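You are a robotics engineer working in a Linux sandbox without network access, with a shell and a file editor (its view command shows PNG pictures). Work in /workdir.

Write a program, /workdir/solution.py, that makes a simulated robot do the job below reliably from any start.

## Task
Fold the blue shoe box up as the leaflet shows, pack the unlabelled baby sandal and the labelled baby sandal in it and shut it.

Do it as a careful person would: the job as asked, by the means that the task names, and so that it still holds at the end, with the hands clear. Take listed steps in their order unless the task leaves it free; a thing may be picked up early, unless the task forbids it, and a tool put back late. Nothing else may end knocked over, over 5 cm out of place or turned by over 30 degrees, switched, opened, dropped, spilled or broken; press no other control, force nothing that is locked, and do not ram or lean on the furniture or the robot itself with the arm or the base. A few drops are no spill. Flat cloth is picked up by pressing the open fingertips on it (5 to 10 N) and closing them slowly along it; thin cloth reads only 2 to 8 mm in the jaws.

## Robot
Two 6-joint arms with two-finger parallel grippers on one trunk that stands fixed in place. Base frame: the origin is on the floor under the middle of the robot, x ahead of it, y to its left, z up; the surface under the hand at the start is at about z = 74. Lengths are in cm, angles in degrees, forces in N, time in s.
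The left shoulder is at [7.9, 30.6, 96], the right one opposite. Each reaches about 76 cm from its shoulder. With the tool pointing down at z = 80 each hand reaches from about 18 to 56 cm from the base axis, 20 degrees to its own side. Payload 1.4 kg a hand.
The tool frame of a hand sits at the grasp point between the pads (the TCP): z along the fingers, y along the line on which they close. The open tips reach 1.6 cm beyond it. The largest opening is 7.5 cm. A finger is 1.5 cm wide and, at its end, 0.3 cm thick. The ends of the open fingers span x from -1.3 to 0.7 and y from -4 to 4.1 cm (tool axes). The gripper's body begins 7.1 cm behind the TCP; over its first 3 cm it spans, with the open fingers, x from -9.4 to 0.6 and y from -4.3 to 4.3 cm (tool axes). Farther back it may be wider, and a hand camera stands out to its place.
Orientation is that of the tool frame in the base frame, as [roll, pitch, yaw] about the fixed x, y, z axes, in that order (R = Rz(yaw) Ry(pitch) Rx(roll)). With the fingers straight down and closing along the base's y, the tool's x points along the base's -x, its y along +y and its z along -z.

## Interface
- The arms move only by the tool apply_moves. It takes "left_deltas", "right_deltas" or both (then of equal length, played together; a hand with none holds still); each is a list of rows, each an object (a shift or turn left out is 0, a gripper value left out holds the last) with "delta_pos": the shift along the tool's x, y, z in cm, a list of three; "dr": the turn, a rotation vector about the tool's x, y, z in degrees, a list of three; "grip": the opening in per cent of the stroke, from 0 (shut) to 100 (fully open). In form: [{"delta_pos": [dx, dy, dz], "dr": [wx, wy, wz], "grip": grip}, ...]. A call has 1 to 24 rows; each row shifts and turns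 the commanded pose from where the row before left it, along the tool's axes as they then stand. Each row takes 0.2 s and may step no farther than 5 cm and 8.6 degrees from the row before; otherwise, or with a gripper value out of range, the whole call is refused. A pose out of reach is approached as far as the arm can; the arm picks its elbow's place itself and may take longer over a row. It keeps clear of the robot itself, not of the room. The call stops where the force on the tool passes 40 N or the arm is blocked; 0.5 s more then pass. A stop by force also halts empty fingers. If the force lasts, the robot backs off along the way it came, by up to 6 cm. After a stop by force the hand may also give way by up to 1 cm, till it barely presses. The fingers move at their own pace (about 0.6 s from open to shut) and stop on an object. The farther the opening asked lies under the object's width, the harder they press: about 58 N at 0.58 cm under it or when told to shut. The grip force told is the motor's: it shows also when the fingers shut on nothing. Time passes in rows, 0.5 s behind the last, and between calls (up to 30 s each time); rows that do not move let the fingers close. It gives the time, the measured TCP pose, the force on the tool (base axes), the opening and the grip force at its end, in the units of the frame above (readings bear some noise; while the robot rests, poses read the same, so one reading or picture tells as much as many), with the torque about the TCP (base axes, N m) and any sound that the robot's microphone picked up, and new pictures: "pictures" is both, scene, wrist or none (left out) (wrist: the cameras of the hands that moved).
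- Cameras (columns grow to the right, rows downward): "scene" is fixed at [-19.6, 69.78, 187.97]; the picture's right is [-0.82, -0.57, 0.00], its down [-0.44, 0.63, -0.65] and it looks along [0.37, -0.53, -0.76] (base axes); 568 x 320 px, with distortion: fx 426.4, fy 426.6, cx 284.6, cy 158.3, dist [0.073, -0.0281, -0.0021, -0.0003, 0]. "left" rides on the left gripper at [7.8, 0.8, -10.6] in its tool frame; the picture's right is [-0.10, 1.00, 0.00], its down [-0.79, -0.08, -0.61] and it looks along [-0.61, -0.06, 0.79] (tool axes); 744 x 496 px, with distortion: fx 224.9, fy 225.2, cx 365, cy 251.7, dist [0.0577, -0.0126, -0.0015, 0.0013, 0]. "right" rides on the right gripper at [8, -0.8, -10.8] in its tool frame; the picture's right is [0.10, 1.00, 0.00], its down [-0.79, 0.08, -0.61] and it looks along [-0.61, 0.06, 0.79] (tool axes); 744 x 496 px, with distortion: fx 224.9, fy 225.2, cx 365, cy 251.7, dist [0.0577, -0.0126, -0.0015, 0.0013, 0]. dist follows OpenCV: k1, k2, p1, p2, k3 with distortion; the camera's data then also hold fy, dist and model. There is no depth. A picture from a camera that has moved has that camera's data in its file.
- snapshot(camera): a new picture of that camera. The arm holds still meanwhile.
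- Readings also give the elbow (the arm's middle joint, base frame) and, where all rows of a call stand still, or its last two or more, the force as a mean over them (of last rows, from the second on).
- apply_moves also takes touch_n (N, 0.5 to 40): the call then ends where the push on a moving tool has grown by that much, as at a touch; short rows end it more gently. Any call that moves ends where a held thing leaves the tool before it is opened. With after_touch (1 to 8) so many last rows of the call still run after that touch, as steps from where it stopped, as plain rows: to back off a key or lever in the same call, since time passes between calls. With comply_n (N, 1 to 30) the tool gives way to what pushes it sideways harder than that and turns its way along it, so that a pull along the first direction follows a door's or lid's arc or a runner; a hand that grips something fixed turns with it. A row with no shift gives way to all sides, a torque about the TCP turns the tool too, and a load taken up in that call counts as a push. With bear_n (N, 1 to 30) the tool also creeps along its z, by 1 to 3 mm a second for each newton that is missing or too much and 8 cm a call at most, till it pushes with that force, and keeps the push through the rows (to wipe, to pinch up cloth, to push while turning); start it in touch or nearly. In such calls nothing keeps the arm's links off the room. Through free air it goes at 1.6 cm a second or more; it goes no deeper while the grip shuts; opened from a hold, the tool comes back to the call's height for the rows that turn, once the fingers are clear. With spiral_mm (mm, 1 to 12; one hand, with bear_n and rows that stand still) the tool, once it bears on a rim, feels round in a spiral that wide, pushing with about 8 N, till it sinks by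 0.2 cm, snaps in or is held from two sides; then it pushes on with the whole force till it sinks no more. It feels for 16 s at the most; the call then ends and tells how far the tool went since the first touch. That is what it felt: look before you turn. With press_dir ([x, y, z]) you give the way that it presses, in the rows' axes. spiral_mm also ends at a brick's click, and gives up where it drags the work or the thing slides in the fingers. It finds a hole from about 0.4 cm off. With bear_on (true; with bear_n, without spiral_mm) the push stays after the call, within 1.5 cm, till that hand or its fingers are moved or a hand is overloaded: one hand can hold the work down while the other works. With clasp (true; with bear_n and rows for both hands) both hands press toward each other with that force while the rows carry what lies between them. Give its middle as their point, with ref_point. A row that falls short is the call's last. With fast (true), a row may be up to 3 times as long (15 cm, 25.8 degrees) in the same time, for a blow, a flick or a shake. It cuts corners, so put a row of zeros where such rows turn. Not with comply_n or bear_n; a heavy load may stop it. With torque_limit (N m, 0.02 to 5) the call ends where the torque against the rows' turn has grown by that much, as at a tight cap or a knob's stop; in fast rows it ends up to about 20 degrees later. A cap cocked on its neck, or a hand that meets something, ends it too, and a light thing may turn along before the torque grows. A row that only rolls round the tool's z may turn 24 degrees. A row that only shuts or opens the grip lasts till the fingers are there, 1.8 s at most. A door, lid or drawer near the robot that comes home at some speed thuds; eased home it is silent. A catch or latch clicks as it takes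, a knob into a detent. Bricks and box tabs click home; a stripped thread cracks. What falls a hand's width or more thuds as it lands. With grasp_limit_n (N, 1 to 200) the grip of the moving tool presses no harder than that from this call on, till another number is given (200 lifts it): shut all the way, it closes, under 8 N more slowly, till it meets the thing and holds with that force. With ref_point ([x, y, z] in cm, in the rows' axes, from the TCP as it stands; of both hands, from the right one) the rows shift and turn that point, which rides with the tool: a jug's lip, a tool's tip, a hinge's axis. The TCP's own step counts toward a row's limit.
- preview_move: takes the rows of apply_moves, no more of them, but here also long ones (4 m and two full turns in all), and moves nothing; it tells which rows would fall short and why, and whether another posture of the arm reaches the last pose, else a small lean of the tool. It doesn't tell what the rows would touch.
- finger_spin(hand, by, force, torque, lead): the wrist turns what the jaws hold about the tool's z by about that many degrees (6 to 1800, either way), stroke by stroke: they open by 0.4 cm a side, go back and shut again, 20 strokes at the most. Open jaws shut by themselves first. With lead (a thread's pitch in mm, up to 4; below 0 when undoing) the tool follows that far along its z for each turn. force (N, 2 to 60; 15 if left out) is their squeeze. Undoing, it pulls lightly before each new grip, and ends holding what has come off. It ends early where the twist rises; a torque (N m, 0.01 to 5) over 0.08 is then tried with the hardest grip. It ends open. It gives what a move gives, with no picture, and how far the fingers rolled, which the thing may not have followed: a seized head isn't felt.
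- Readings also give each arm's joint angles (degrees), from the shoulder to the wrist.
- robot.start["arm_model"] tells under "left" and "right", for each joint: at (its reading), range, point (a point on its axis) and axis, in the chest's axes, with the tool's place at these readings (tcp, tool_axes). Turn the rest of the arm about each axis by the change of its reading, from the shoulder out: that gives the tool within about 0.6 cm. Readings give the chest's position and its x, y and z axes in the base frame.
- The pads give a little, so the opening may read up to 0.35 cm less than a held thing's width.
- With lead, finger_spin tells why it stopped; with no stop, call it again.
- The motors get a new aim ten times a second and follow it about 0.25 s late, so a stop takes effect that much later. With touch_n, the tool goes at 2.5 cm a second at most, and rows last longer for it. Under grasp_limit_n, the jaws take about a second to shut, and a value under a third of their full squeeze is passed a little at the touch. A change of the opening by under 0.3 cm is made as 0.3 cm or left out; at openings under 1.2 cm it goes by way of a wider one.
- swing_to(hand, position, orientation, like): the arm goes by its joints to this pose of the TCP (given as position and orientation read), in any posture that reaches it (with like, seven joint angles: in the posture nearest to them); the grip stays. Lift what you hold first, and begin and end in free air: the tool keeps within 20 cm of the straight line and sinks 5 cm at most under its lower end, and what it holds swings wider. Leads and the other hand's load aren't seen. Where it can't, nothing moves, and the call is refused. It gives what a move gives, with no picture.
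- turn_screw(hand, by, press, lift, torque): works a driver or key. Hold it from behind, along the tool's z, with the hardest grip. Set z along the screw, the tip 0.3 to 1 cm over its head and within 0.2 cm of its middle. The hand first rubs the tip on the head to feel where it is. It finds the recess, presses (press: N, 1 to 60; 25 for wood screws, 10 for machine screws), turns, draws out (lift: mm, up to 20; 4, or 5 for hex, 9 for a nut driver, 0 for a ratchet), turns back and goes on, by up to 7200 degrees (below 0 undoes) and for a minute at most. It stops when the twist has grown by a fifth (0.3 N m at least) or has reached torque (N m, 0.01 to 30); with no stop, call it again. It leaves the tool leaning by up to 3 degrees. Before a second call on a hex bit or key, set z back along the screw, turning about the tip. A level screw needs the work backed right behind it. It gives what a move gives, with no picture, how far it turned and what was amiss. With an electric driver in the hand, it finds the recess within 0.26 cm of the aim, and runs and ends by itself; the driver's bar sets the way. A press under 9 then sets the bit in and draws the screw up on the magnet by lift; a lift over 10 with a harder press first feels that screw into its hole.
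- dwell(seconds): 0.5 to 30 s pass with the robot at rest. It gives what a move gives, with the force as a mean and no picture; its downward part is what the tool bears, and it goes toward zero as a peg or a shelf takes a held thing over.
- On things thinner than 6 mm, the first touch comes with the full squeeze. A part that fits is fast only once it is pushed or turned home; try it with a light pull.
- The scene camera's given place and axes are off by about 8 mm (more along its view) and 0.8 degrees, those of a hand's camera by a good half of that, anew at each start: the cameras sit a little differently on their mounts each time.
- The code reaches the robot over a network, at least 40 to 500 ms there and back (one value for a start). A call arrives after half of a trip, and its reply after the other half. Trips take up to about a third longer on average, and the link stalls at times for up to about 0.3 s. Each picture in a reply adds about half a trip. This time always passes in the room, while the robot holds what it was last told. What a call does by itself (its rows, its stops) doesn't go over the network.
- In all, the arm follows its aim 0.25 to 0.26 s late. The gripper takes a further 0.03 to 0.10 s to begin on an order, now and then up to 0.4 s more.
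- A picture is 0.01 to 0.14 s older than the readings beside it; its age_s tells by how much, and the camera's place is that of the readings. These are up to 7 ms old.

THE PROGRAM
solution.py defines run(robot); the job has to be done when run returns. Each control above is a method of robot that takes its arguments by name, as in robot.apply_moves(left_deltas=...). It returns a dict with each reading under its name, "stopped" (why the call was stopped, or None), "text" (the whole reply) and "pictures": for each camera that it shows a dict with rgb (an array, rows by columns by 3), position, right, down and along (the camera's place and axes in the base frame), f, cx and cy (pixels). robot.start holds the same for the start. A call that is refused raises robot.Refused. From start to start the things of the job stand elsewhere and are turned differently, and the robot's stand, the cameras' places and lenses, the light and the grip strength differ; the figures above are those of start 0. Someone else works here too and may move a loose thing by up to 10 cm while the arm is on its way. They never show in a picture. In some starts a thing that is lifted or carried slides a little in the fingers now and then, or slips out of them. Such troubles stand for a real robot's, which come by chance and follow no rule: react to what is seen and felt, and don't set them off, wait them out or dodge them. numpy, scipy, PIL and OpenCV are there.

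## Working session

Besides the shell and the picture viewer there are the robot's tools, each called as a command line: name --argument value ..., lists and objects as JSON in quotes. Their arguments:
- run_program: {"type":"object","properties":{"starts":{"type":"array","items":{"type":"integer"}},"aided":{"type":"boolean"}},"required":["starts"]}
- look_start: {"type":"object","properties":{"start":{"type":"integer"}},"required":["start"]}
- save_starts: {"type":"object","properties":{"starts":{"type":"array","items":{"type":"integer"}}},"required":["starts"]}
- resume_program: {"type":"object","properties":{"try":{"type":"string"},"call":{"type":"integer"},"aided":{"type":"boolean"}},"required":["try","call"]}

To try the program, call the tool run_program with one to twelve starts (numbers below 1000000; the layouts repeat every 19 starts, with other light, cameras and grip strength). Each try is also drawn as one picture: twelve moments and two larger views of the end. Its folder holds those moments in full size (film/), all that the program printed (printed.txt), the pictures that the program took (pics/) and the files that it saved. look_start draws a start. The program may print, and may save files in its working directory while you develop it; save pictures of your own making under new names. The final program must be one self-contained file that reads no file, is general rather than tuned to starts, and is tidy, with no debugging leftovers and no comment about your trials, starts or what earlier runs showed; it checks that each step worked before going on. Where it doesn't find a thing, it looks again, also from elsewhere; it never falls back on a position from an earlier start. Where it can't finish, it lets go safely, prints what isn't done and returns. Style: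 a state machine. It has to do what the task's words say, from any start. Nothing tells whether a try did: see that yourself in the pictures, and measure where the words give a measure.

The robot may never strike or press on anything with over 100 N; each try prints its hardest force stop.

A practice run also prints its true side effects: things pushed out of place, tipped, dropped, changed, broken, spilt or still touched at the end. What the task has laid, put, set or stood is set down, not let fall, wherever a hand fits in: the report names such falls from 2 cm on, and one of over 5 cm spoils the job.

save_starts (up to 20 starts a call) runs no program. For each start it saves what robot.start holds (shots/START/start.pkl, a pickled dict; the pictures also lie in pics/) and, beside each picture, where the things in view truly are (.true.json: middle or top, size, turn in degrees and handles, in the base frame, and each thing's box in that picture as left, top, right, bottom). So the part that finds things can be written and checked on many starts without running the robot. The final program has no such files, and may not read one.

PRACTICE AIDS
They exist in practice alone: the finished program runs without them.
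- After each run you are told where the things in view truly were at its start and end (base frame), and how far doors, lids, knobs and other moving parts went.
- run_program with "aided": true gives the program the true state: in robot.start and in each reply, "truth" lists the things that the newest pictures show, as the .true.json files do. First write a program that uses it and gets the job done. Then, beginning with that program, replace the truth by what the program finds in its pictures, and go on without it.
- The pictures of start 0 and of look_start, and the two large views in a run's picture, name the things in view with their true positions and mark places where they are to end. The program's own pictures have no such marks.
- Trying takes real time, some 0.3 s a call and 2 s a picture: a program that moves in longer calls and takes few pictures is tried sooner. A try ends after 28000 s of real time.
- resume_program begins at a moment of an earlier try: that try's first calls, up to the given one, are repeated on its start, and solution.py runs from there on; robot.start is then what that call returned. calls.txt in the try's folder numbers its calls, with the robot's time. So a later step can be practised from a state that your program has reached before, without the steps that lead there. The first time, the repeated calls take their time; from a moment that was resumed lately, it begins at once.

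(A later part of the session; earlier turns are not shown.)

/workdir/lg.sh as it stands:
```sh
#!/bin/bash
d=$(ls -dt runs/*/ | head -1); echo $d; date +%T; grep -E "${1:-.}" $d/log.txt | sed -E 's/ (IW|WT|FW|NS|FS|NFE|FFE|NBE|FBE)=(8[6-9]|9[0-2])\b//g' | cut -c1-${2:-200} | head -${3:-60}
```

```bash
cd /workdir && ls && wc -l s/*.py && cat m2.py
```

```text
cal.pkl
dev.py
dry.py
fm.py
h2.py
h3.py
hopt.py
kc.pkl
kc.py
kc2.py
kc3.py
kc4.py
kc5.py
kin_fit.py
lg.sh
m1.py
m2.py
m3.py
mk.py
mont.py
p1.py
p2.py
p3.py
p4.py
p5.py
pics
runs
s
sd1.py
shots
solution.py
spheres.pkl
src
start0
t.py
t2.py
t3.py
t4.py
t5.py
t6.py
tr.py
v
  155 s/a_math.py
  157 s/b_arms.py
  147 s/c_model.py
  193 s/d_fit.py
  494 s/f_job.py
   95 s/z_dev.py
 1241 total
def main(j):
    a = j.arms; T = a.robot.things; box = j.box
    a.travel('left', BEHIND_LID, DOWN)
    j.take_front(); j.turn_tray(39, -9, -30); j.leave_front(); j.go_home('right')
    for h, n, y in (('left', 'unlabelled baby sandal', 3.9), ('right', 'labelled baby sandal', -3)):
        t = T[n]; c = vec(*t['centre'][:2], 74) + rot_z(t['yaw']) @ vec(0, -0.6, 1.8)
        hd = outward(h, c) + wrap(t['yaw'] + 90 - outward(h, c), 180)
        def at(p, z, hd): return p + z * UP, within_reach(h, p + z * UP, facing(hd))
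        a.travel(h, *at(c, 8, hd), height=88, grip=7.5, rest=2)
        a.follow(h, [at(c, z, hd) for z in (6, 4, 2, 0.5, 0)], rest=1); a.jaws(h, 0, grasp_limit_n=25)
        a.follow(h, [at(c, z, hd) for z in (1, 3, 6, 10)])
        p = box.at(0, y, 2)
        a.travel(h, *at(p, 10, box.yaw), height=87, rest=2); j.look(h)
        p = box.at(0, y, 2)
        a.follow(h, [at(p, z, box.yaw) for z in (9, 7, 5, 3, 1.5, 0.5, 0, -0.3)], rest=2); j.note('down', h)
        a.jaws(h, 6.4, grasp_limit_n=200); a.follow(h, [at(p, z, box.yaw) for z in (1, 3, 6, 10)], rest=1); j.look(h)
        t = T[n]; log('## packed', fmt(box.local(vec(*t['centre']))), t['yaw'] - box.yaw, t['tilt'])
        j.go_home(h)
    j.save('packed')
```

resume_program --try "053_start15" --call 251 --aided true

```text
start 15: the program ran to its end; ended at 721 s after 30 calls; force stops 0; side effects: bx box left dust is still touched; picture: runs/056_start15/film.png
truly, at the start (base frame, cm): blue shoe box middle [36.0, -11.9, 74.1], turned 2.0 degrees; unlabelled baby sandal middle [31.0, 37.4, 76.6], turned -78.0 degrees; blue shoe box inside top [36.0, -11.7, 74.2], turned 2.0 degrees; labelled baby sandal middle [30.4, -47.1, 76.6], turned 114.0 degrees; folded child t-shirt middle [35.1, 60.8, 79.1], turned -90.0 degrees; blue shoe box lid flap middle [34.5, 23.9, 74.1], turned to 0.0 degrees (shut 90.0, open 0.0); folded child t-shirt middle [35.3, 61.5, 77.1], turned -89.0 degrees; folded child t-shirt middle [34.1, 60.9, 75.0], turned -91.0 degrees; tape dispenser middle [-7.0, -73.0, 99.6], turned -160.0 degrees; blue shoe box lid middle [35.0, 12.5, 74.1], turned to -0.0 degrees (shut 90.0, open 0.0); blue shoe box left lid wing middle [24.1, 12.4, 74.1], turned to -0.0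 degrees (shut 90.0, open 0.0); blue shoe box inner wall middle [36.8, -31.4, 74.1], turned to -0.0 degrees (shut 90.0, open 0.0); blue shoe box left front ear middle [24.5, -24.1, 74.1], turned to -0.0 degrees (shut 90.0, open 0.0); blue shoe box wall top middle [36.6, -27.9, 74.1], turned to -0.0 degrees (shut 90.0, open 0.0); blue shoe box right lid wing middle [45.8, 13.3, 74.1], turned to 0.0 degrees (shut 90.0, open 0.0); blue shoe box front wall middle [36.5, -24.3, 74.1], turned to -0.0 degrees (shut 90.0, open 0.0)
truly, at the end (base frame, cm): blue shoe box middle [31.0, -15.6, 74.1], turned 13.0 degrees; unlabelled baby sandal middle [43.3, 1.7, 76.6], turned -114.0 degrees; blue shoe box inside top [30.9, -15.5, 74.2], turned 13.0 degrees; labelled baby sandal middle [35.4, -54.3, 76.6], turned 148.0 degrees; blue shoe box wall top middle [32.9, -24.2, 80.8], turned to 92.4 degrees (shut 90.0, open 0.0); blue shoe box left front ear middle [27.3, -25.4, 77.5], turned to 89.6 degrees (shut 90.0, open 0.0); blue shoe box front wall middle [32.9, -24.5, 77.5], turned to 89.6 degrees (shut 90.0, open 0.0); blue shoe box inner wall middle [32.8, -23.9, 77.5], turned to 87.0 degrees (shut 90.0, open 0.0); blue shoe box right front ear middle [38.3, -23.0, 77.4], turned to 89.6 degrees (shut 90.0, open 0.0); folded child t-shirt middle [35.1, 60.8, 79.1], turned -90.0 degrees; blue shoe box left side middle [22.5, -17.5, 77.5], turned to 89.4 degrees (shut 90.0, open 0.0); blue shoe box lid flap middle [23.8, 16.3, 76.4], turned to 66.4 degrees (shut 90.0, open 0.0); blue shoe box right side middle [39.3, -13.8, 77.5], turned to 91.1 degrees (shut 90.0, open 0.0); blue shoe box right lid wing middle [34.0, 9.3, 78.6], turned to 85.1 degrees (shut 90.0, open 0.0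); blue shoe box left back ear middle [23.4, -8.1, 77.5], turned to 86.5 degrees (shut 90.0, open 0.0); blue shoe box right back ear middle [34.5, -5.7, 77.4], turned to 88.1 degrees (shut 90.0, open 0.0)
truly, parts that move: blue shoe box lid flap turns from 90 (shut) to 0 (open) degrees: 0 at the start, 0 to 87.9 on the way, 66.4 at the end; blue shoe box lid turns from 90 (shut) to 0 (open) degrees: -0 at the start, -95.6 to -0 on the way, -52.8 at the end; blue shoe box left lid wing turns from 90 (shut) to 0 (open) degrees: -0 at the start, -0 to 86.4 on the way, 86.3 at the end; blue shoe box inner wall turns from 90 (shut) to 0 (open) degrees: -0 at the start, -0 to 93.6 on the way, 87 at the end; blue shoe box left front ear turns from 90 (shut) to 0 (open) degrees: -0 at the start, -0 to 89.6 on the way, 89.6 at the end; blue shoe box wall top turns from 90 (shut) to 0 (open) degrees: -0 at the start, -0 to 92.4 on the way, 92.4 at the end; blue shoe box right lid wing turns from 90 (shut) to 0 (open) degrees: 0 at the start, 0 to 86.1 on the way, 85.1 at the end; blue shoe box front wall turns from 90 (shut) to 0 (open) degrees: -0 at the start, -0 to 90 on the way, 89.6 at the end
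```

```bash
cd /workdir && ./lg.sh '##|!!|CHECK|look' 200; cat runs/056_start15/calls.txt | tail -35; cat s/b_arms.py
```

```text
runs/056_start15/
05:05:30
look 36 r 657.7 (276, 0.97) off (0.1 -0.0 -0.6) box (38.9 -12.6 -20.1) err (0.0 -0.4 -0.1)  | dA FW=2 NS=2 BW=-2
## turned 664.4 tip (0.1 -8.9 3.4) lag (-0.2 -0.7 -1.2) w 0.7 (39.0 -9.0 -30.0 0.0) FL=67 NW=86 FWi=86 BW=26
look 37 l 682.2 False off False box (39.0 -9.0 -30.0) err (10.5 26.0 16.0)  | dA 
## down 685.5 tip (0.5 4.9 3.0) lag (-0.5 -1.0 -1.3) w 3.6 (28.3 -37.8 -43.0 7.0) FL=80 L=-2 NW=86 IW=94 FWi=86 BW=26
look 38 l 688.9 False off False box (39.0 -9.0 -30.0) err (10.7 29.6 12.0)  | dA 
## packed (-0.5 9.8 2.7) -71.0 0
look 39 r 711.3 False off False box (39.0 -9.0 -30.0) err (-1.4 6.4 -66.0)  | dA 
## down 714.5 tip (9.0 1.6 5.7) lag (-9.0 -4.6 -4.0) w 0.7 (37.4 -12.2 35.0 0.0) FL=67 L=-96 NW=86 FWi=85 BW=90
look 40 r 717.8 False off False box (39.0 -9.0 -30.0) err (8.1 6.6 -43.0)  | dA 
## packed (19.5 -41.0 2.7) 178.0 0
CHECKPOINT packed 721.2
247 646.4 s dwell
248 649.0 s apply_moves
249 651.3 s apply_moves
250 651.6 s snapshot
251 654.0 s apply_moves
252 656.1 s apply_moves
253 657.7 s apply_moves
254 657.9 s snapshot
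255 659.9 s apply_moves
256 661.8 s apply_moves
257 664.4 s apply_moves
258 666.6 s apply_moves
259 669.3 s apply_moves
260 671.7 s apply_moves
261 673.7 s apply_moves
262 676.3 s apply_moves
263 677.8 s apply_moves
264 682.2 s apply_moves
265 682.5 s snapshot
266 685.5 s apply_moves
267 687.1 s apply_moves
268 688.9 s apply_moves
269 689.2 s snapshot
270 693.3 s apply_moves
271 698.3 s apply_moves
272 700.3 s apply_moves
273 705.0 s apply_moves
274 707.1 s apply_moves
275 711.3 s apply_moves
276 711.5 s snapshot
277 714.5 s apply_moves
278 716.1 s apply_moves
279 717.8 s apply_moves
280 718.1 s snapshot
281 721.2 s apply_moves

# ---------------------------------------------------------------- moving the arms

FLIP = np.diag([1.0, -1.0, 1.0])


def read_pose(reply, hand):
    turn = Rotation.from_euler('xyz', reply[hand + '_orientation'], degrees=True)
    return vec(*reply[hand + '_position']), turn.as_matrix()


def euler(R):
    return Rotation.from_matrix(R).as_euler('xyz', degrees=True).tolist()


def blend(a, b, part):
    """The pose that lies this part of the way from a to b."""
    return a[0] + (b[0] - a[0]) * part, a[1] @ from_rotvec(to_rotvec(a[1].T @ b[1]) * part)


def rows_between(a, b, step=4.8, turn=8.4):
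    return int(max(np.linalg.norm(b[0] - a[0]) / step,
                   np.linalg.norm(to_rotvec(a[1].T @ b[1])) / turn)) + 1


class Arms:
    """Moves the hands in true poses, which differ from the readings by joint offsets.

    With `mirrored` set, left and right change places in all that goes in or out.
    """

    def __init__(self, robot):
        self.robot, self.mirrored = robot, False
        self.offset = {hand: np.zeros(6) for hand in SIDE}
        self.shift = {hand: np.zeros(3) for hand in SIDE}
        self.take(robot.start)
        self.sent = dict(self.read)

    def real(self, hand):
        return OTHER[hand] if self.mirrored else hand

    def reflect(self, pose):
        return (FLIP @ pose[0], FLIP @ pose[1] @ FLIP) if self.mirrored else pose

    def take(self, reply):
        self.reply = reply
        self.read = {h: self.reflect(read_pose(reply, self.real(h))) for h in SIDE}
        self.width = {h: reply[self.real(h) + '_width'] for h in SIDE}

    def joints(self, hand):
        return inverse(hand, *self.read[hand])

    def true_pose(self, hand, pose):
        p, R = forward(hand, inverse(hand, *pose) + self.offset[hand])
        return p + self.shift[hand], R

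    def at(self, hand, point=TIP):
        p, R = self.true_pose(hand, self.read[hand])
        return p + R @ point

    def axes(self, hand):
        return self.true_pose(hand, self.read[hand])[1]

    def order(self, hand, point, p, R, force=None):
        """The pose to ask for so that the tool point rests at p and exerts the force."""
        q = inverse(hand, p - R @ point - self.shift[hand], R)
        if force is not None:
            q = q + joint_give(hand, q, point, force)
        q = q - self.offset[hand]
        if joint_margin(q) < 0:
            raise Trouble('the %s hand cannot reach %s' % (self.real(hand), p.round()))
        return forward(hand, q)

    def swing(self, hand, p, R):
        pose = self.order(hand, TIP, p, R)
        p, R = self.reflect(pose)
        self.take(self.robot.swing_to(hand=self.real(hand), position=p.tolist(),
                                      orientation=euler(R)))
        self.sent[hand] = pose

    def play(self, paths, grip=None, rest=0, **options):
        """Sends the hands through equally long lists of poses.

        grip is an opening in cm, or a list with one for each pose.
        """
        poses = {hand: [self.sent[hand]] for hand in paths}
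        openings, grips = {}, iter([] if grip is None else np.ravel(grip))
        for goals in zip(*paths.values()):
            legs = {hand: (poses[hand][-1], goal) for hand, goal in zip(paths, goals)}
            count = max(rows_between(*leg) for leg in legs.values())
            openings[min(map(len, poses.values())) - 1] = next(grips, None)
            for hand, leg in legs.items():
                poses[hand] += [blend(*leg, (i + 1) / count) for i in range(count)]
        rows = {}
        for hand, chain in poses.items():
            chain = [self.reflect(pose) for pose in chain + chain[-1:] * rest]
            steps = [{'delta_pos': (a[1].T @ (b[0] - a[0])).tolist(),
                      'dr': to_rotvec(a[1].T @ b[1]).tolist()} for a, b in zip(chain, chain[1:])]
            for i, opening in openings.items():
                if opening is not None:
                    steps[i]['grip'] = min(opening / 7.5, 1) * 100
            rows[self.real(hand) + '_deltas'] = steps
        for i in range(0, len(steps), 24):
            self.take(self.robot.apply_moves(**{k: v[i:i + 24] for k, v in rows.items()},
                                             **options))
            if self.reply['stopped'] or any('reach' in key for key in self.reply):
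                self.sent.update({hand: self.read[hand] for hand in paths})
                return False
        self.sent.update({hand: chain[-1] for hand, chain in poses.items()})
        return True

    def follow(self, hand, stops, point=TIP, **options):
        """Takes a tool point through stops of (place, axes) or (place, axes, force)."""
        return self.play({hand: [self.order(hand, point, *stop) for stop in stops]}, **options)

    def line(self, hand, p, R, point=TIP, force=None, step=3.0, **options):
        start, goal = self.sent[hand], self.order(hand, point, p, R, force)
        count = rows_between(start, goal, step, 7)
        return self.play({hand: [blend(start, goal, (i + 1) / count) for i in range(count)]},
                         **options)

    def travel(self, hand, p, R, point=TIP, height=0, **options):
        """Goes to p by the joints, with the fingertips at least this high on the way."""
        start, goal = self.sent[hand], self.order(hand, point, p, R)
        marks = [inverse(hand, *start)]
        for pose in (start, goal):
            tip = pose[0] + pose[1] @ TIP
            if tip[2] < height:
                tip[2] = height
                lifted = within_reach(hand, tip, pose[1], margin=2)
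                marks.append(inverse(hand, tip - lifted @ TIP, lifted))
        marks.append(inverse(hand, *goal))
        path = []
        for a, b in zip(marks, marks[1:]):
            count = max(rows_between(forward(hand, a), forward(hand, b), 4.3, 7.5),
                        int(abs(b - a).max() / 8) + 1)
            path += [forward(hand, a + (b - a) * (i + 1) / count) for i in range(count)]
        return self.play({hand: path}, **options)

    def jaws(self, hand, opening, **options):
        return self.play({hand: [self.sent[hand]]}, grip=opening, rest=2, **options)

    def wait(self, seconds):
        self.take(self.robot.dwell(seconds=seconds))

    def picture(self, name):
        """A new picture of a hand's camera or of the scene, with its camera."""
        real = self.real(name) if name in SIDE else name
        shot = self.robot.snapshot(camera=real)['pictures'][real]
        return self.seen(shot)

    def seen(self, shot):
        camera = Camera.of(shot)
        if self.mirrored:
            return np.ascontiguousarray(shot['rgb'][:, ::-1]), camera.mirrored()
        return shot['rgb'], camera
```

View /workdir/runs/056_start15/film.png

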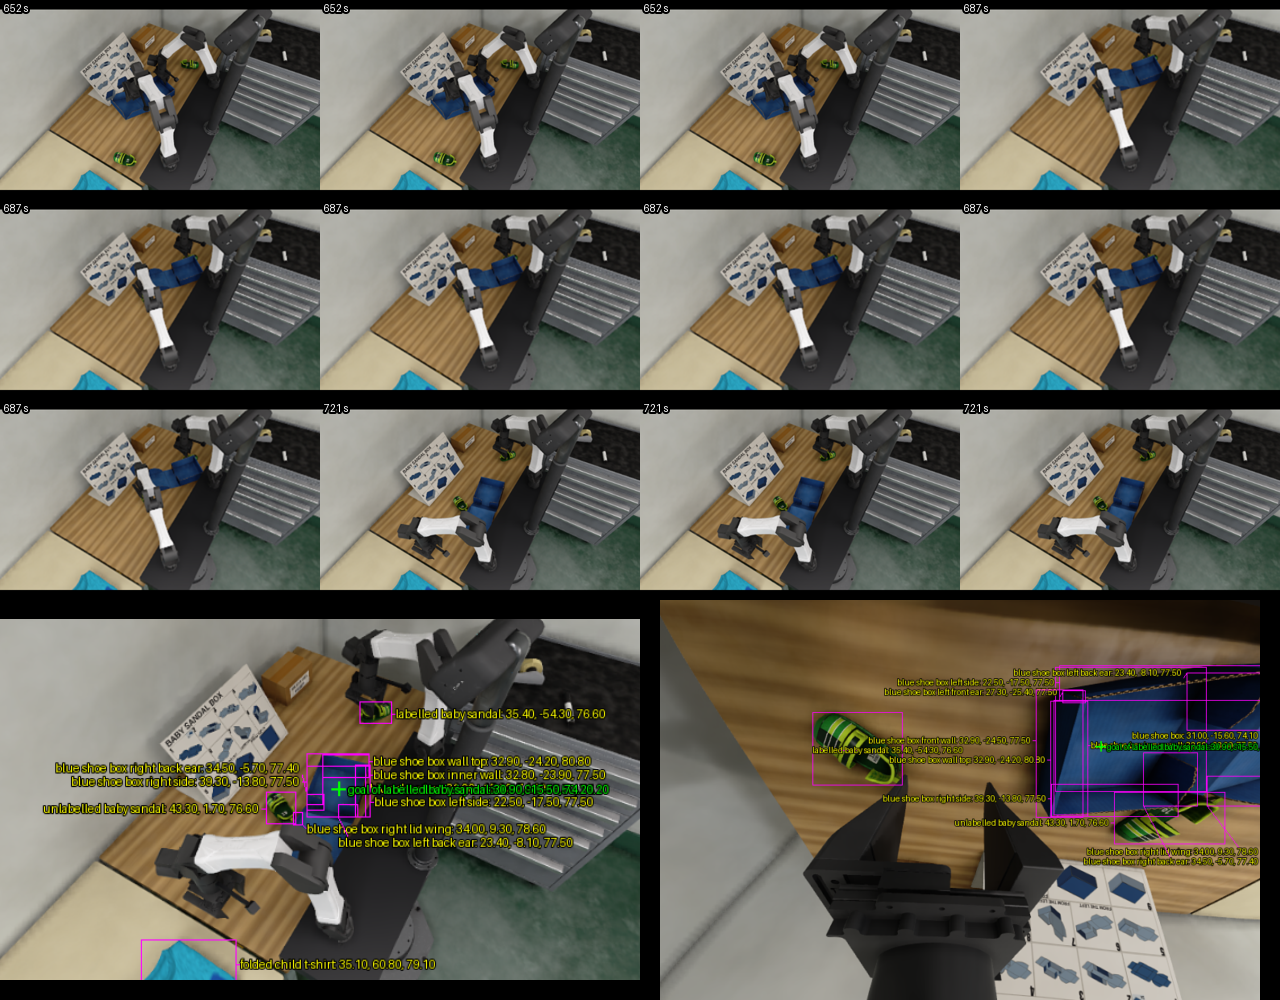

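```bash
cd /workdir && cat s/f_job.py
```

```text
# ---------------------------------------------------------------- the job

HOME = {hand: vec(30, 40 * side, 92) for hand, side in SIDE.items()}
BEHIND_LID = vec(30, 34, 100)
WORK_PLACE = vec(39.5, -12.5, 0)
FINGER = 0.3  # thickness of a fingertip


class Hold(NamedTuple):
    """Where shut fingers press the card on the table, in the box frame."""
    hand: str
    x: float
    y: float
    heading: float
    tilt: float = 0
    lean: float = 0


class Stroke(NamedTuple):
    """A finger swings an edge up about a hinge.

    Heading across the panel, it uses its pad; heading out, the face toward the camera.
    """
    hand: str
    hinge: tuple
    edge: tuple
    heading: float
    tilt: float = 0
    lean: float = 0

    @property
    def length(self):
        return np.linalg.norm(vec(*self.edge) - self.hinge)

    @property
    def out(self):
        return vec(*(vec(*self.edge) - self.hinge), 0) / self.length

    @property
    def side(self):
        return round(self.out @ rot_z(self.heading)[:, 1])

    def pad(self, opening=7.5):
        return TIP + vec(0.6, self.side * opening / 2, 0)

    def axes(self, back):
        """Tool axes in the box frame, with the top leaning this far back from the hinge."""
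        if self.side:
            return facing(self.heading, self.tilt, self.lean - self.side * back)
        return facing(self.heading, self.tilt - back, self.lean)


class Pinch(NamedTuple):
    """Where the jaws take a panel, and which way the fingers point, on the flat blank.

    With face 1 the tool's y points up from the blank, with face -1 down.
    """
    hand: str
    panel: str
    x: float
    y: float
    way: float
    face: int

    @property
    def axes(self):
        y, z = UP * self.face, rot_z(self.way)[:, 0]
        return np.column_stack([np.cross(y, z), y, z])


# For each panel: the hold and the lift that break its crease, then those that stand it up.
STANCES = {
    'near side': (Hold('left', -10.8, 1, -100, 18, 10),
                  Stroke('right', (-8.6, -4), (15.3, -4), 0, 19, 18),
                  Hold('left', 4, 4, -15, 8, -20),
                  Stroke('right', (-8.6, -4), (-15.3, -4), 90, 15)),
    'far side': (Hold('right', 10.8, -4, -60, 0, 5),
                 Pinch('left', 'near side', -12.6, 5, -26, 1),
                 Hold('left', -3, 7, 30, 0, -20),
                 Stroke('right', (8.6, -4), (15.3, -4), 90, 15))}
EARS = (Pinch('right', 'near front ear', -12.9, -12.5, 0, 1),
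        Pinch('right', 'far front ear', 12.9, -12.5, 180, 1),
        Pinch('right', 'far back ear', 12.9, 12.5, 190, -1),
        Pinch('right', 'near back ear', -12.9, 12.5, 0, -1))
WINGS = (Pinch('left', 'far wing', 12.2, 28.8, -105, -1),
         Pinch('left', 'near wing', -12.2, 28.8, -75, 1))
FRONT = Pinch('right', 'front wall', 0, -12.4, 90, 1)
FLAP = Pinch('left', 'flap', -2.5, 36.1, -60, -1)


def landing(p, R, force):
    """Stops that come down gently on p and then press on it."""
    return ([(p + z * UP, R) for z in (6, 3.8, 2.4, 1.6, 1, 0.5, 0)]
            + [(p, R, -push * UP) for push in (2, 4, 7, 11, 16) if push < force]
            + [(p, R, -force * UP)])


class Job:
    def __init__(self, robot):
        self.arms = Arms(robot)
        self.calibration = self.box = None

    # ------------------------------------------------------------ looking

    def view(self, hand):
        rgb, _ = self.arms.picture(hand)
        return rgb, self.calibration.camera(hand, self.arms.joints(hand))

    def survey(self):
        """Calibrates both arms on the flat blank."""
        arms, calibration = self.arms, self.calibration
        x, y, yaw = calibration.places[-1]
        blank = Box(x, y, yaw, calibration.table)
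        for hand in SIDE:
            for along, height, tilt, roll in ((8, 19, 5, 0), (8, 12, 20, 60), (0, 10, 10, -60),
                                              (16, 10, 0, 10)):
                p = blank.at(0, along, height)
                away = rot_z(outward(hand, p))[:, 0]
                R = facing(outward(hand, p), tilt) @ rot_z(-roll)
                p = p + 7 * away
                while p[0] > 54 or joint_margin(inverse(hand, p - R @ TIP, R)) < 7:
                    p = p - away
                arms.travel(hand, p, R, grip=7.5, rest=2)
                calibration.add_view(hand, arms.joints(hand), arms.picture(hand)[0])
            self.go_home(hand)
        calibration.solve()
        arms.offset = {hand: calibration.errors[hand][:6] for hand in SIDE}
        self.box = Box(*calibration.places[-1], calibration.table)

    def look(self, hand, hinges=()):
        """Updates the box's place, and the angles of these hinges, from a new picture."""
        box = self.box
        rgb, camera = self.view(hand)
        before = camera.within(box.origin, box.axes)
        swing = np.r_[np.radians(np.cross(UP, before.p)), UP] * 4
        spread = np.diag(vec(1.5, 1.5, 0.3, 0.5, 0.5, 0.1) ** 2) + np.outer(swing, swing)
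        fit = Fit(rgb, before, box.angles, spread, {name: 2 for name in HINGES if box.angles[name]},
                  (20, 14, 8, 5, 3, 3))
        if fit.count < 40 or fit.error > 1.1:
            return False
        tip = self.arms.at(hand)
        local = fit.camera.p + fit.camera.R @ camera.R.T @ (tip - camera.p)
        box.yaw -= fit.change[5]
        box.origin[:2] = (tip - box.axes @ local)[:2]
        box.angles = fit.angles
        return fit

    # ------------------------------------------------------------ moving about

    def level(self, height):
        return self.box.origin[2] + height

    def go_home(self, hand):
        self.arms.travel(hand, HOME[hand], DOWN, height=88)

    def pose(self, hand, p, heading, tilt=0, lean=0):
        """Tool axes with a heading in the box frame, tilted further where the reach needs it."""
        return within_reach(hand, p, facing(self.box.yaw + heading, tilt, lean))

    def hover(self, hand, x, y, z, heading, tilt=0, lean=0, **options):
        p = self.box.at(x, y, z)
        self.arms.travel(hand, p, self.pose(hand, p, heading, tilt, lean), height=self.level(9),
                         **options)

    def hold(self, hold, force=22):
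        arms, hand = self.arms, hold.hand
        self.hover(hand, hold.x, hold.y, 9, *hold[3:], grip=0, rest=2)
        self.look(hand)
        p = self.box.at(hold.x, hold.y, CARD)
        R = self.pose(hand, p, *hold[3:])
        arms.follow(hand, landing(p, R, force), rest=2)
        self.held = hand, p, R

    def release(self):
        """Takes the free hand away, then the one that holds."""
        hand, p, R = self.held
        self.go_home(OTHER[hand])
        self.arms.follow(hand, [(p, R, -4 * UP), (p, R), (p + 2 * UP, R), (p + 5 * UP, R)])
        self.go_home(hand)

    def slide(self, goal):
        """Drags the flat blank to a place with the fingertips of both hands."""
        arms, box = self.arms, self.box
        spots = {'left': vec(-3, 22, CARD), 'right': vec(-3, -12, CARD)}
        start = np.r_[box.origin[:2], box.yaw]

        def stop(hand, part, force=None):
            x, y, yaw = start + (goal - start) * part
            p = vec(x, y, box.origin[2]) + rot_z(yaw) @ spots[hand]
            return p, within_reach(hand, p, facing(outward(hand, p) / 2, 10), margin=14), force

        for hand in SIDE:
            p, R, _ = stop(hand, 0)
            arms.travel(hand, p + 3 * UP, R, height=self.level(9), grip=0)
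        ways = {hand: stop(hand, 1)[0] - stop(hand, 0)[0] for hand in SIDE}
        pulls = {hand: 3 * way / max(np.linalg.norm(way), 1) for hand, way in ways.items()}
        parts = sweep(0, 1, 1.2 / max(*map(np.linalg.norm, ways.values()), 1))
        plan = [(0, 0, 0), (0, 3, 0), (0, 5, 0), (0, 5, 0)] + [(part, 5, 1) for part in parts]
        arms.play({hand: [arms.order(hand, TIP, *stop(hand, part, pull * pulls[hand] - press * UP))
                          for part, press, pull in plan] for hand in SIDE}, rest=2)
        for hand in SIDE:
            self.note('slid', hand)
        lifts = {hand: (arms.at(hand), arms.axes(hand)) for hand in SIDE}
        arms.play({hand: [arms.order(hand, TIP, p, R, -3 * UP)]
                   + [arms.order(hand, TIP, p + z * UP, R) for z in (0, 1.5, 4, 8, 11)]
                   for hand, (p, R) in lifts.items()}, rest=2)
        near, far = lifts['right'][0], lifts['left'][0]
        box.yaw = bearing(far - near) - 90
        box.origin[:2] = (near - box.axes @ spots['right'])[:2]

    def place_blank(self):
        for _ in range(6):
            self.look('right')
            miss = np.r_[self.box.origin[:2], self.box.yaw] - WORK_PLACE
            if np.all(abs(miss) < (0.7, 1.2, 2)):
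                return
            self.slide(WORK_PLACE)
        raise Trouble('the blank does not slide to where it can be folded')

    # ------------------------------------------------------------ folding

    def arc(self, stroke):
        """The point on the hinge, the way from it at any angle, and the tool axes at any lean."""
        box, out = self.box, self.box.axes @ stroke.out
        return (box.at(*stroke.hinge, CARD), lambda angle: vec(*cos_sin(angle)) @ [out, UP],
                lambda back: box.axes @ stroke.axes(back))

    def look_at(self, stroke, hinges):
        hinge, way, leaning = self.arc(stroke)
        above = hinge + way(0) * (stroke.length - 2) + 11 * UP
        self.arms.travel(stroke.hand, above, within_reach(stroke.hand, above, leaning(0)),
                         height=self.level(9), grip=7.5 * abs(stroke.side), rest=2)
        self.look(stroke.hand, hinges)

    def touch_down(self, stroke, R):
        """Sets the finger on the table beside the edge; gives its depth and the force to bear."""
        arms, hand, pad = self.arms, stroke.hand, stroke.pad()
        hinge, way, _ = self.arc(stroke)
        start = hinge + way(0) * (stroke.length + 1)
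        arms.travel(hand, start + 6 * UP, R, pad, grip=7.5 * abs(stroke.side))
        arms.follow(hand, landing(start, R, 6), pad, rest=2)
        sunk = (start - arms.at(hand, pad))[2]
        return UP * min(sunk, 0.9), UP * (-3.5 if sunk < 0.9 else 0)

    def pry(self, stroke, push, top=37):
        """Carries an edge up on a finger by friction and back; tells whether it stayed on."""
        arms, hand, pad, length = self.arms, stroke.hand, stroke.pad(), stroke.length
        hinge, way, leaning = self.arc(stroke)
        depth, bear = self.touch_down(stroke, leaning(0))

        def stop(angle, force, gap=0, bear=0):
            return (hinge - depth + way(angle) * (length + gap), leaning(-angle / 5),
                    bear - way(angle) * force)

        arms.follow(hand, [stop(0, force, gap, bear) for gap, force in
                           ((1, 0), (0.4, 1.5), (0, 3), (0, 4.5), (0, 4.5), (0, push))], pad, rest=1)
        self.note('pushed %.2f' % depth[2], hand, pad)
        for angles in ((0, 1, 2, 4, 6, 9), sweep(12, top, 3)):
            arms.follow(hand, [stop(a, push) for a in angles], pad)
            self.note('pried', hand, pad)
            carried = np.linalg.norm(arms.at(hand, pad) + depth - hinge) > length - 2.5
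            if not carried:
                arms.follow(hand, [stop(angles[-1], 0)], pad)
                break
        else:
            arms.wait(2)
            arms.follow(hand, [stop(a, push * (0.5 + a / top / 2)) for a in sweep(top - 3, 4, 4)]
                        + [stop(3, 1.5), stop(3, 0, 1.5)], pad)
        arms.line(hand, arms.at(hand) + 8 * UP, leaning(0))
        return carried

    def grasp(self, pinch, angles, flat=None):
        """Place and axes of the tool on the pinched panel at these hinge angles."""
        p, R = self.box.on_panel(pinch.panel, pinch.x, pinch.y, angles, flat)
        return p, R @ pinch.axes

    def backed(self, hand, p, R, *distances):
        """Stops at these distances behind a pose of the fingertips."""
        places = [p - R[:, 2] * distance for distance in distances]
        return [(place, within_reach(hand, place, R, margin=3)) for place in places]

    def swing_by(self, pinch, states, flat=None, back=0, clear=8, seconds=10):
        """Pinches a panel, takes the hinges through the states and back to one of them."""
        arms, hand = self.arms, pinch.hand
        arms.travel(hand, *self.backed(hand, *self.grasp(pinch, states[0], flat), clear)[0],
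                    height=self.level(10), grip=5, rest=2)
        self.look(hand, [pinch.panel])
        poses = [self.grasp(pinch, state, flat) for state in states]
        arms.follow(hand, self.backed(hand, self.grasp(pinch, {})[0], poses[0][1],
                                      *sweep(clear - 2, 0, 2)), rest=1)
        arms.follow(hand, poses[:1], grip=0, rest=3)
        self.note('pinched', hand)
        arms.follow(hand, poses)
        arms.wait(seconds)
        self.note('swung', hand)
        arms.follow(hand, poses[back:][::-1])
        arms.follow(hand, self.backed(hand, *poses[back], 0, 0, 0, *sweep(2, clear - 1, 3)), grip=4)
        self.box.angles.update(states[back])

    def break_crease(self, name, hold, lift):
        """Holds a panel down and lifts the rest of the blank, so that the panel stays ajar."""
        for attempt in range(6):
            self.hold(hold)
            if isinstance(lift, Pinch):
                self.swing_by(lift, [{name: a, lift.panel: 85 - a * 0.66} for a in sweep(0, 44, 4)],
                              flat=name)
                carried = True
            else:
                self.look_at(lift, [])
                carried = self.pry(lift, 6.5 + attempt % 2)
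            self.release()
            self.note('broken')
            if carried:
                return
        raise Trouble('the %s cannot be lifted off the table' % name)

    def crease(self, stroke, first):
        """Gets behind a panel that is ajar and folds it far over, so that it stays upright."""
        arms, hand, length, pad = self.arms, stroke.hand, stroke.length, stroke.pad(3)
        hinge, way, leaning = self.arc(stroke)
        R, middle = leaning(5), max(first - 15, 60)

        def behind(angle):
            return hinge + way(angle) * (length - 2.2)

        if first < 60:
            depth, _ = self.touch_down(stroke, R)

            def under(angle):
                return hinge - depth + way(angle) * length - UP * min(2.2, angle / 22 + 0.6)

            arms.follow(hand, [(under(9) + way(0) * 1.2, R), (under(first) + way(0) * 0.5, R)]
                        + [(under(a), R, -way(0) * np.interp(a, (9, 18, 40, 70), (3, 6.5, 6.5, 3.5)))
                           for a in sweep(first, middle - 5, 5)], stroke.pad())
        else:
            arms.travel(hand, behind(middle) + way(0) * 3, R, pad, height=self.level(10), grip=3)
        self.note('half', hand, stroke.pad())
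        arms.follow(hand, [(behind(a), R, way(a + 90) * 3.5) for a in sweep(middle, 140, 9)]
                    + [(behind(143), R, -way(0) * push * 0.4 - UP * push) for push in (6, 9, 12.5)],
                    pad, grip=3)
        self.note('pressed', hand, pad)
        arms.wait(10)
        self.note('creased', hand, pad)
        arms.follow(hand, [(behind(140), R, -UP * 5)]
                    + [(behind(a), R) for a in (135, 120, 105, 90, 72)]
                    + [(behind(72) + UP * z, R) for z in (2, 5)], pad)

    def stand_up(self, name, hold, stroke):
        """Folds a panel that is ajar till it stays upright."""
        self.hold(hold)
        self.look_at(stroke, [name])
        for _ in range(4):
            self.crease(stroke, max(self.box.angles[name], 9))
            self.look_at(stroke, [name])
            if self.box.angles[name] > 81:
                self.release()
                return
        raise Trouble('the %s does not stay up' % name)

    def fold_panel(self, name):
        self.break_crease(name, *STANCES[name][:2])
        self.save('ajar_' + name.replace(' ', '_'))
        self.stand_up(name, *STANCES[name][2:])
        self.save('up_' + name.replace(' ', '_'))

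    def turn_ear(self, pinch):
        """Turns an ear far in about its upright hinge, so that it stays in."""
        name, side = pinch.panel, PANELS[pinch.panel].parent
        for _ in range(4):
            turns = sweep(max(self.box.angles[name], 15), 147, 6)
            self.swing_by(pinch, [{name: a, side: np.interp(a, (15, 50), (88 + pinch.way % 90, 88))}
                                  for a in turns], back=abs(turns - 90).argmin())
            self.look(pinch.hand, [name])
            if self.box.angles[name] > 65:
                return
        raise Trouble('the %s does not stay in' % name)

    def fold_ears(self):
        self.hold(Hold('left', 0, 35, 10), 12)
        for pinch in EARS:
            self.turn_ear(pinch)
        self.release()

    def roll_front(self, hand):
        """Folds the inner wall over the ears, one finger inside and one outside the front wall."""
        arms, box = self.arms, self.box

        def stop(y, finger, front, over, lean, ahead, up):
            state = {'front wall': front, 'wall top': over * 0.7, 'inner wall': over * 0.3}
            p, R = box.on_panel('inner wall', -1, y, state)
            axes = box.axes @ facing(0, 0, lean)
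            return p - R[:, 2] * 0.15 - axes @ finger, axes, box.axes @ vec(0, ahead, up)

        wedge = vec(0, 0.7, -1.3)
        R = box.axes @ facing(0, 0, 38)
        p = box.at(-1, -23.6, 0.1)
        arms.travel(hand, p + 6 * UP, R, height=self.level(9), grip=0)
        arms.follow(hand, [(p + z * UP, R) for z in (4, 2.4, 1.4, 0.7, 0.3, 0, 0)]
                    + [stop(-22.8, wedge, *row) for row in (
                        (0, 12, 38, 1.5, 0), (3, 19, 38, 2, 1), (7, 26, 38, 2.2, 1.5),
                        (12, 32, 38, 2.4, 1.6), (18, 35, 36, 2.4, 1.2), (26, 35, 33, 2.2, 0.7),
                        (35, 35, 30, 2.2, 0.3))], rest=1)
        self.note('lifted', hand)
        rows = ((2, 48, 35, 24, 2, 0), (4, 60, 35, 20, 2, -0.3), (6, 72, 35, 16, 2, -0.5),
                (7.5, 82, 35, 14, 2.2, -0.8), (7.5, 87, 43, 14, 3, -2), (7.5, 87, 55, 14, 2.5, -3.5),
                (7.5, 87, 68, 14, 2, -4), (7.5, 87, 80, 14, 1.8, -4.2), (7.5, 87, 92, 14, 1.5, -4.5),
                (6.8, 87, 104, 13, 1.5, -4.5), (5.8, 87, 116, 10, 1.5, -4.5), (5, 88, 128, 6, 1.5, -4),
                (4.2, 88, 140, 2, 1.5, -3.5), (3.2, 89, 152, 0, 1.5, -3))
        for opening, *row in rows:
            arms.follow(hand, [stop(-20.7, vec(0, opening / 2, 0), *row)], grip=opening, rest=1)
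            self.note('roll %d %d' % tuple(row[:2]), hand, TIP + vec(0, opening / 2, 0))

    def lock_front(self, hand):
        """Pinches the inner wall while the palm presses on its top; gives the clicks heard."""
        arms, box, clicks = self.arms, self.box, 0
        for opening, limit, *rows in (
                (3, 200, (-1, 3, 0, 1), (-5.5, 3.5, -20, 0)),
                (1.5, 200, (-5.5, 3.5, -20, 0), (-5.5, 3.5, -20, 0), (-5.5, 2.7, -20, 0),
                 (-5.5, 2, -20, 2), (-5.5, 1.7, -20, 8), (-5.5, 1.7, -20, 14)),
                (0, 40, (-5.5, 1.7, -20, 14)), (0, 6, (-5.5, 1.7, -20, 24)),
                (2, 200, (-5.5, 1.7, -20, 24)),
                (3, 200, (-5.5, 1.7, -20, 10), (-5.5, 3, -20, 0))):
            arms.follow(hand, [(box.at(x, -8.75, z), box.axes @ facing(0, tilt),
                                box.axes @ vec(0, 1.5, -press)) for x, z, tilt, press in rows],
                        grip=opening, grasp_limit_n=limit, rest=3)
            clicks += arms.reply.get('heard', '').count('click')
            self.note('lock', hand)
        return clicks

    # ------------------------------------------------------------ the lid

    def on_front(self):
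        p, R = self.grasp(FRONT, {'front wall': 90})
        return p + R[:, 1] * 0.3, R

    def take_front(self):
        arms = self.arms
        arms.travel('right', *self.backed('right', *self.on_front(), 8)[0], height=self.level(10),
                    grip=5, rest=2)
        self.look('right')
        arms.follow('right', self.backed('right', *self.on_front(), 6, 4, 2, 0), rest=1)
        arms.jaws('right', 0)

    def leave_front(self):
        pose = self.on_front()
        self.arms.follow('right', [pose] + self.backed('right', *pose, 0, 0, 0, 3, 6, 8), grip=4)

    def turn_tray(self, x, y, yaw, tip=0):
        """Slides the tray to a place by its front wall, tips it forward and bears on it."""
        box, stops = self.box, [(*self.on_front(), -UP)]
        start, goal = np.r_[box.origin[:2], box.yaw, box.angles['base']], vec(x, y, yaw, tip)
        for part in sweep(0, 1, 1 / max(*abs(goal - start) / vec(2, 2, 4, 4), 1)):
            *box.origin[:2], box.yaw, box.angles['base'] = start + (goal - start) * part
            stops.append(self.on_front())
        self.arms.follow('right', stops + [(*stops[-1], -UP * push) for push in (2, 5, 8)], rest=1)
        self.note('turned', 'right')

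    def raise_back(self):
        """Tips the tray so that the flap can be taken, and swings the back wall up by it."""
        arms, box = self.arms, self.box
        self.turn_tray(39.5, -12.5, -6, 20)
        poses = [self.grasp(FLAP, {'base': 0, 'back wall': a, 'lid': a / 12, 'flap': -a / 12})
                 for a in sweep(24, 90, 6)]
        arms.travel('left', *self.backed('left', *poses[0], 8)[0], height=self.level(14), grip=7.5)
        arms.follow('left', self.backed('left', *poses[0], 6, 4, 2, 0, -1), rest=1)
        self.turn_tray(39.5, -12.5, -6)
        arms.follow('left', poses[:1], grip=0, rest=3)
        arms.follow('left', poses)
        arms.wait(10)
        self.note('back up', 'left')
        arms.follow('left', poses[2:][::-1])
        self.note('back down', 'left')
        arms.follow('left', self.backed('left', *poses[2], 0, 0, 0, 3, 6, 8), grip=3)
        box.angles['back wall'] = 25
        self.look('left', ['back wall'])
        self.note('back left', 'left')

    def fold_wings(self):
        self.arms.travel('left', BEHIND_LID, DOWN)
        self.turn_tray(41.5, -17, 22, 20)
        for pinch in WINGS:
            turns = sweep(0, 147, 6)
            self.swing_by(pinch, [{pinch.panel: a} for a in turns], back=abs(turns - 87).argmin(),
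                          clear=10)
            self.look('left', [pinch.panel])
            self.arms.travel('left', BEHIND_LID, DOWN)

    def fold_flap(self):
        self.turn_tray(39.5, -12.5, -20)
        states = [{'flap': 0, 'back wall': a} for a in sweep(self.box.angles['back wall'], 50, 6)]
        states += [{'flap': a, 'back wall': 50 - a / 7} for a in sweep(0, 120, 6)]
        self.swing_by(FLAP, states, back=-9, seconds=3)
        self.look('left', ['flap'])
```

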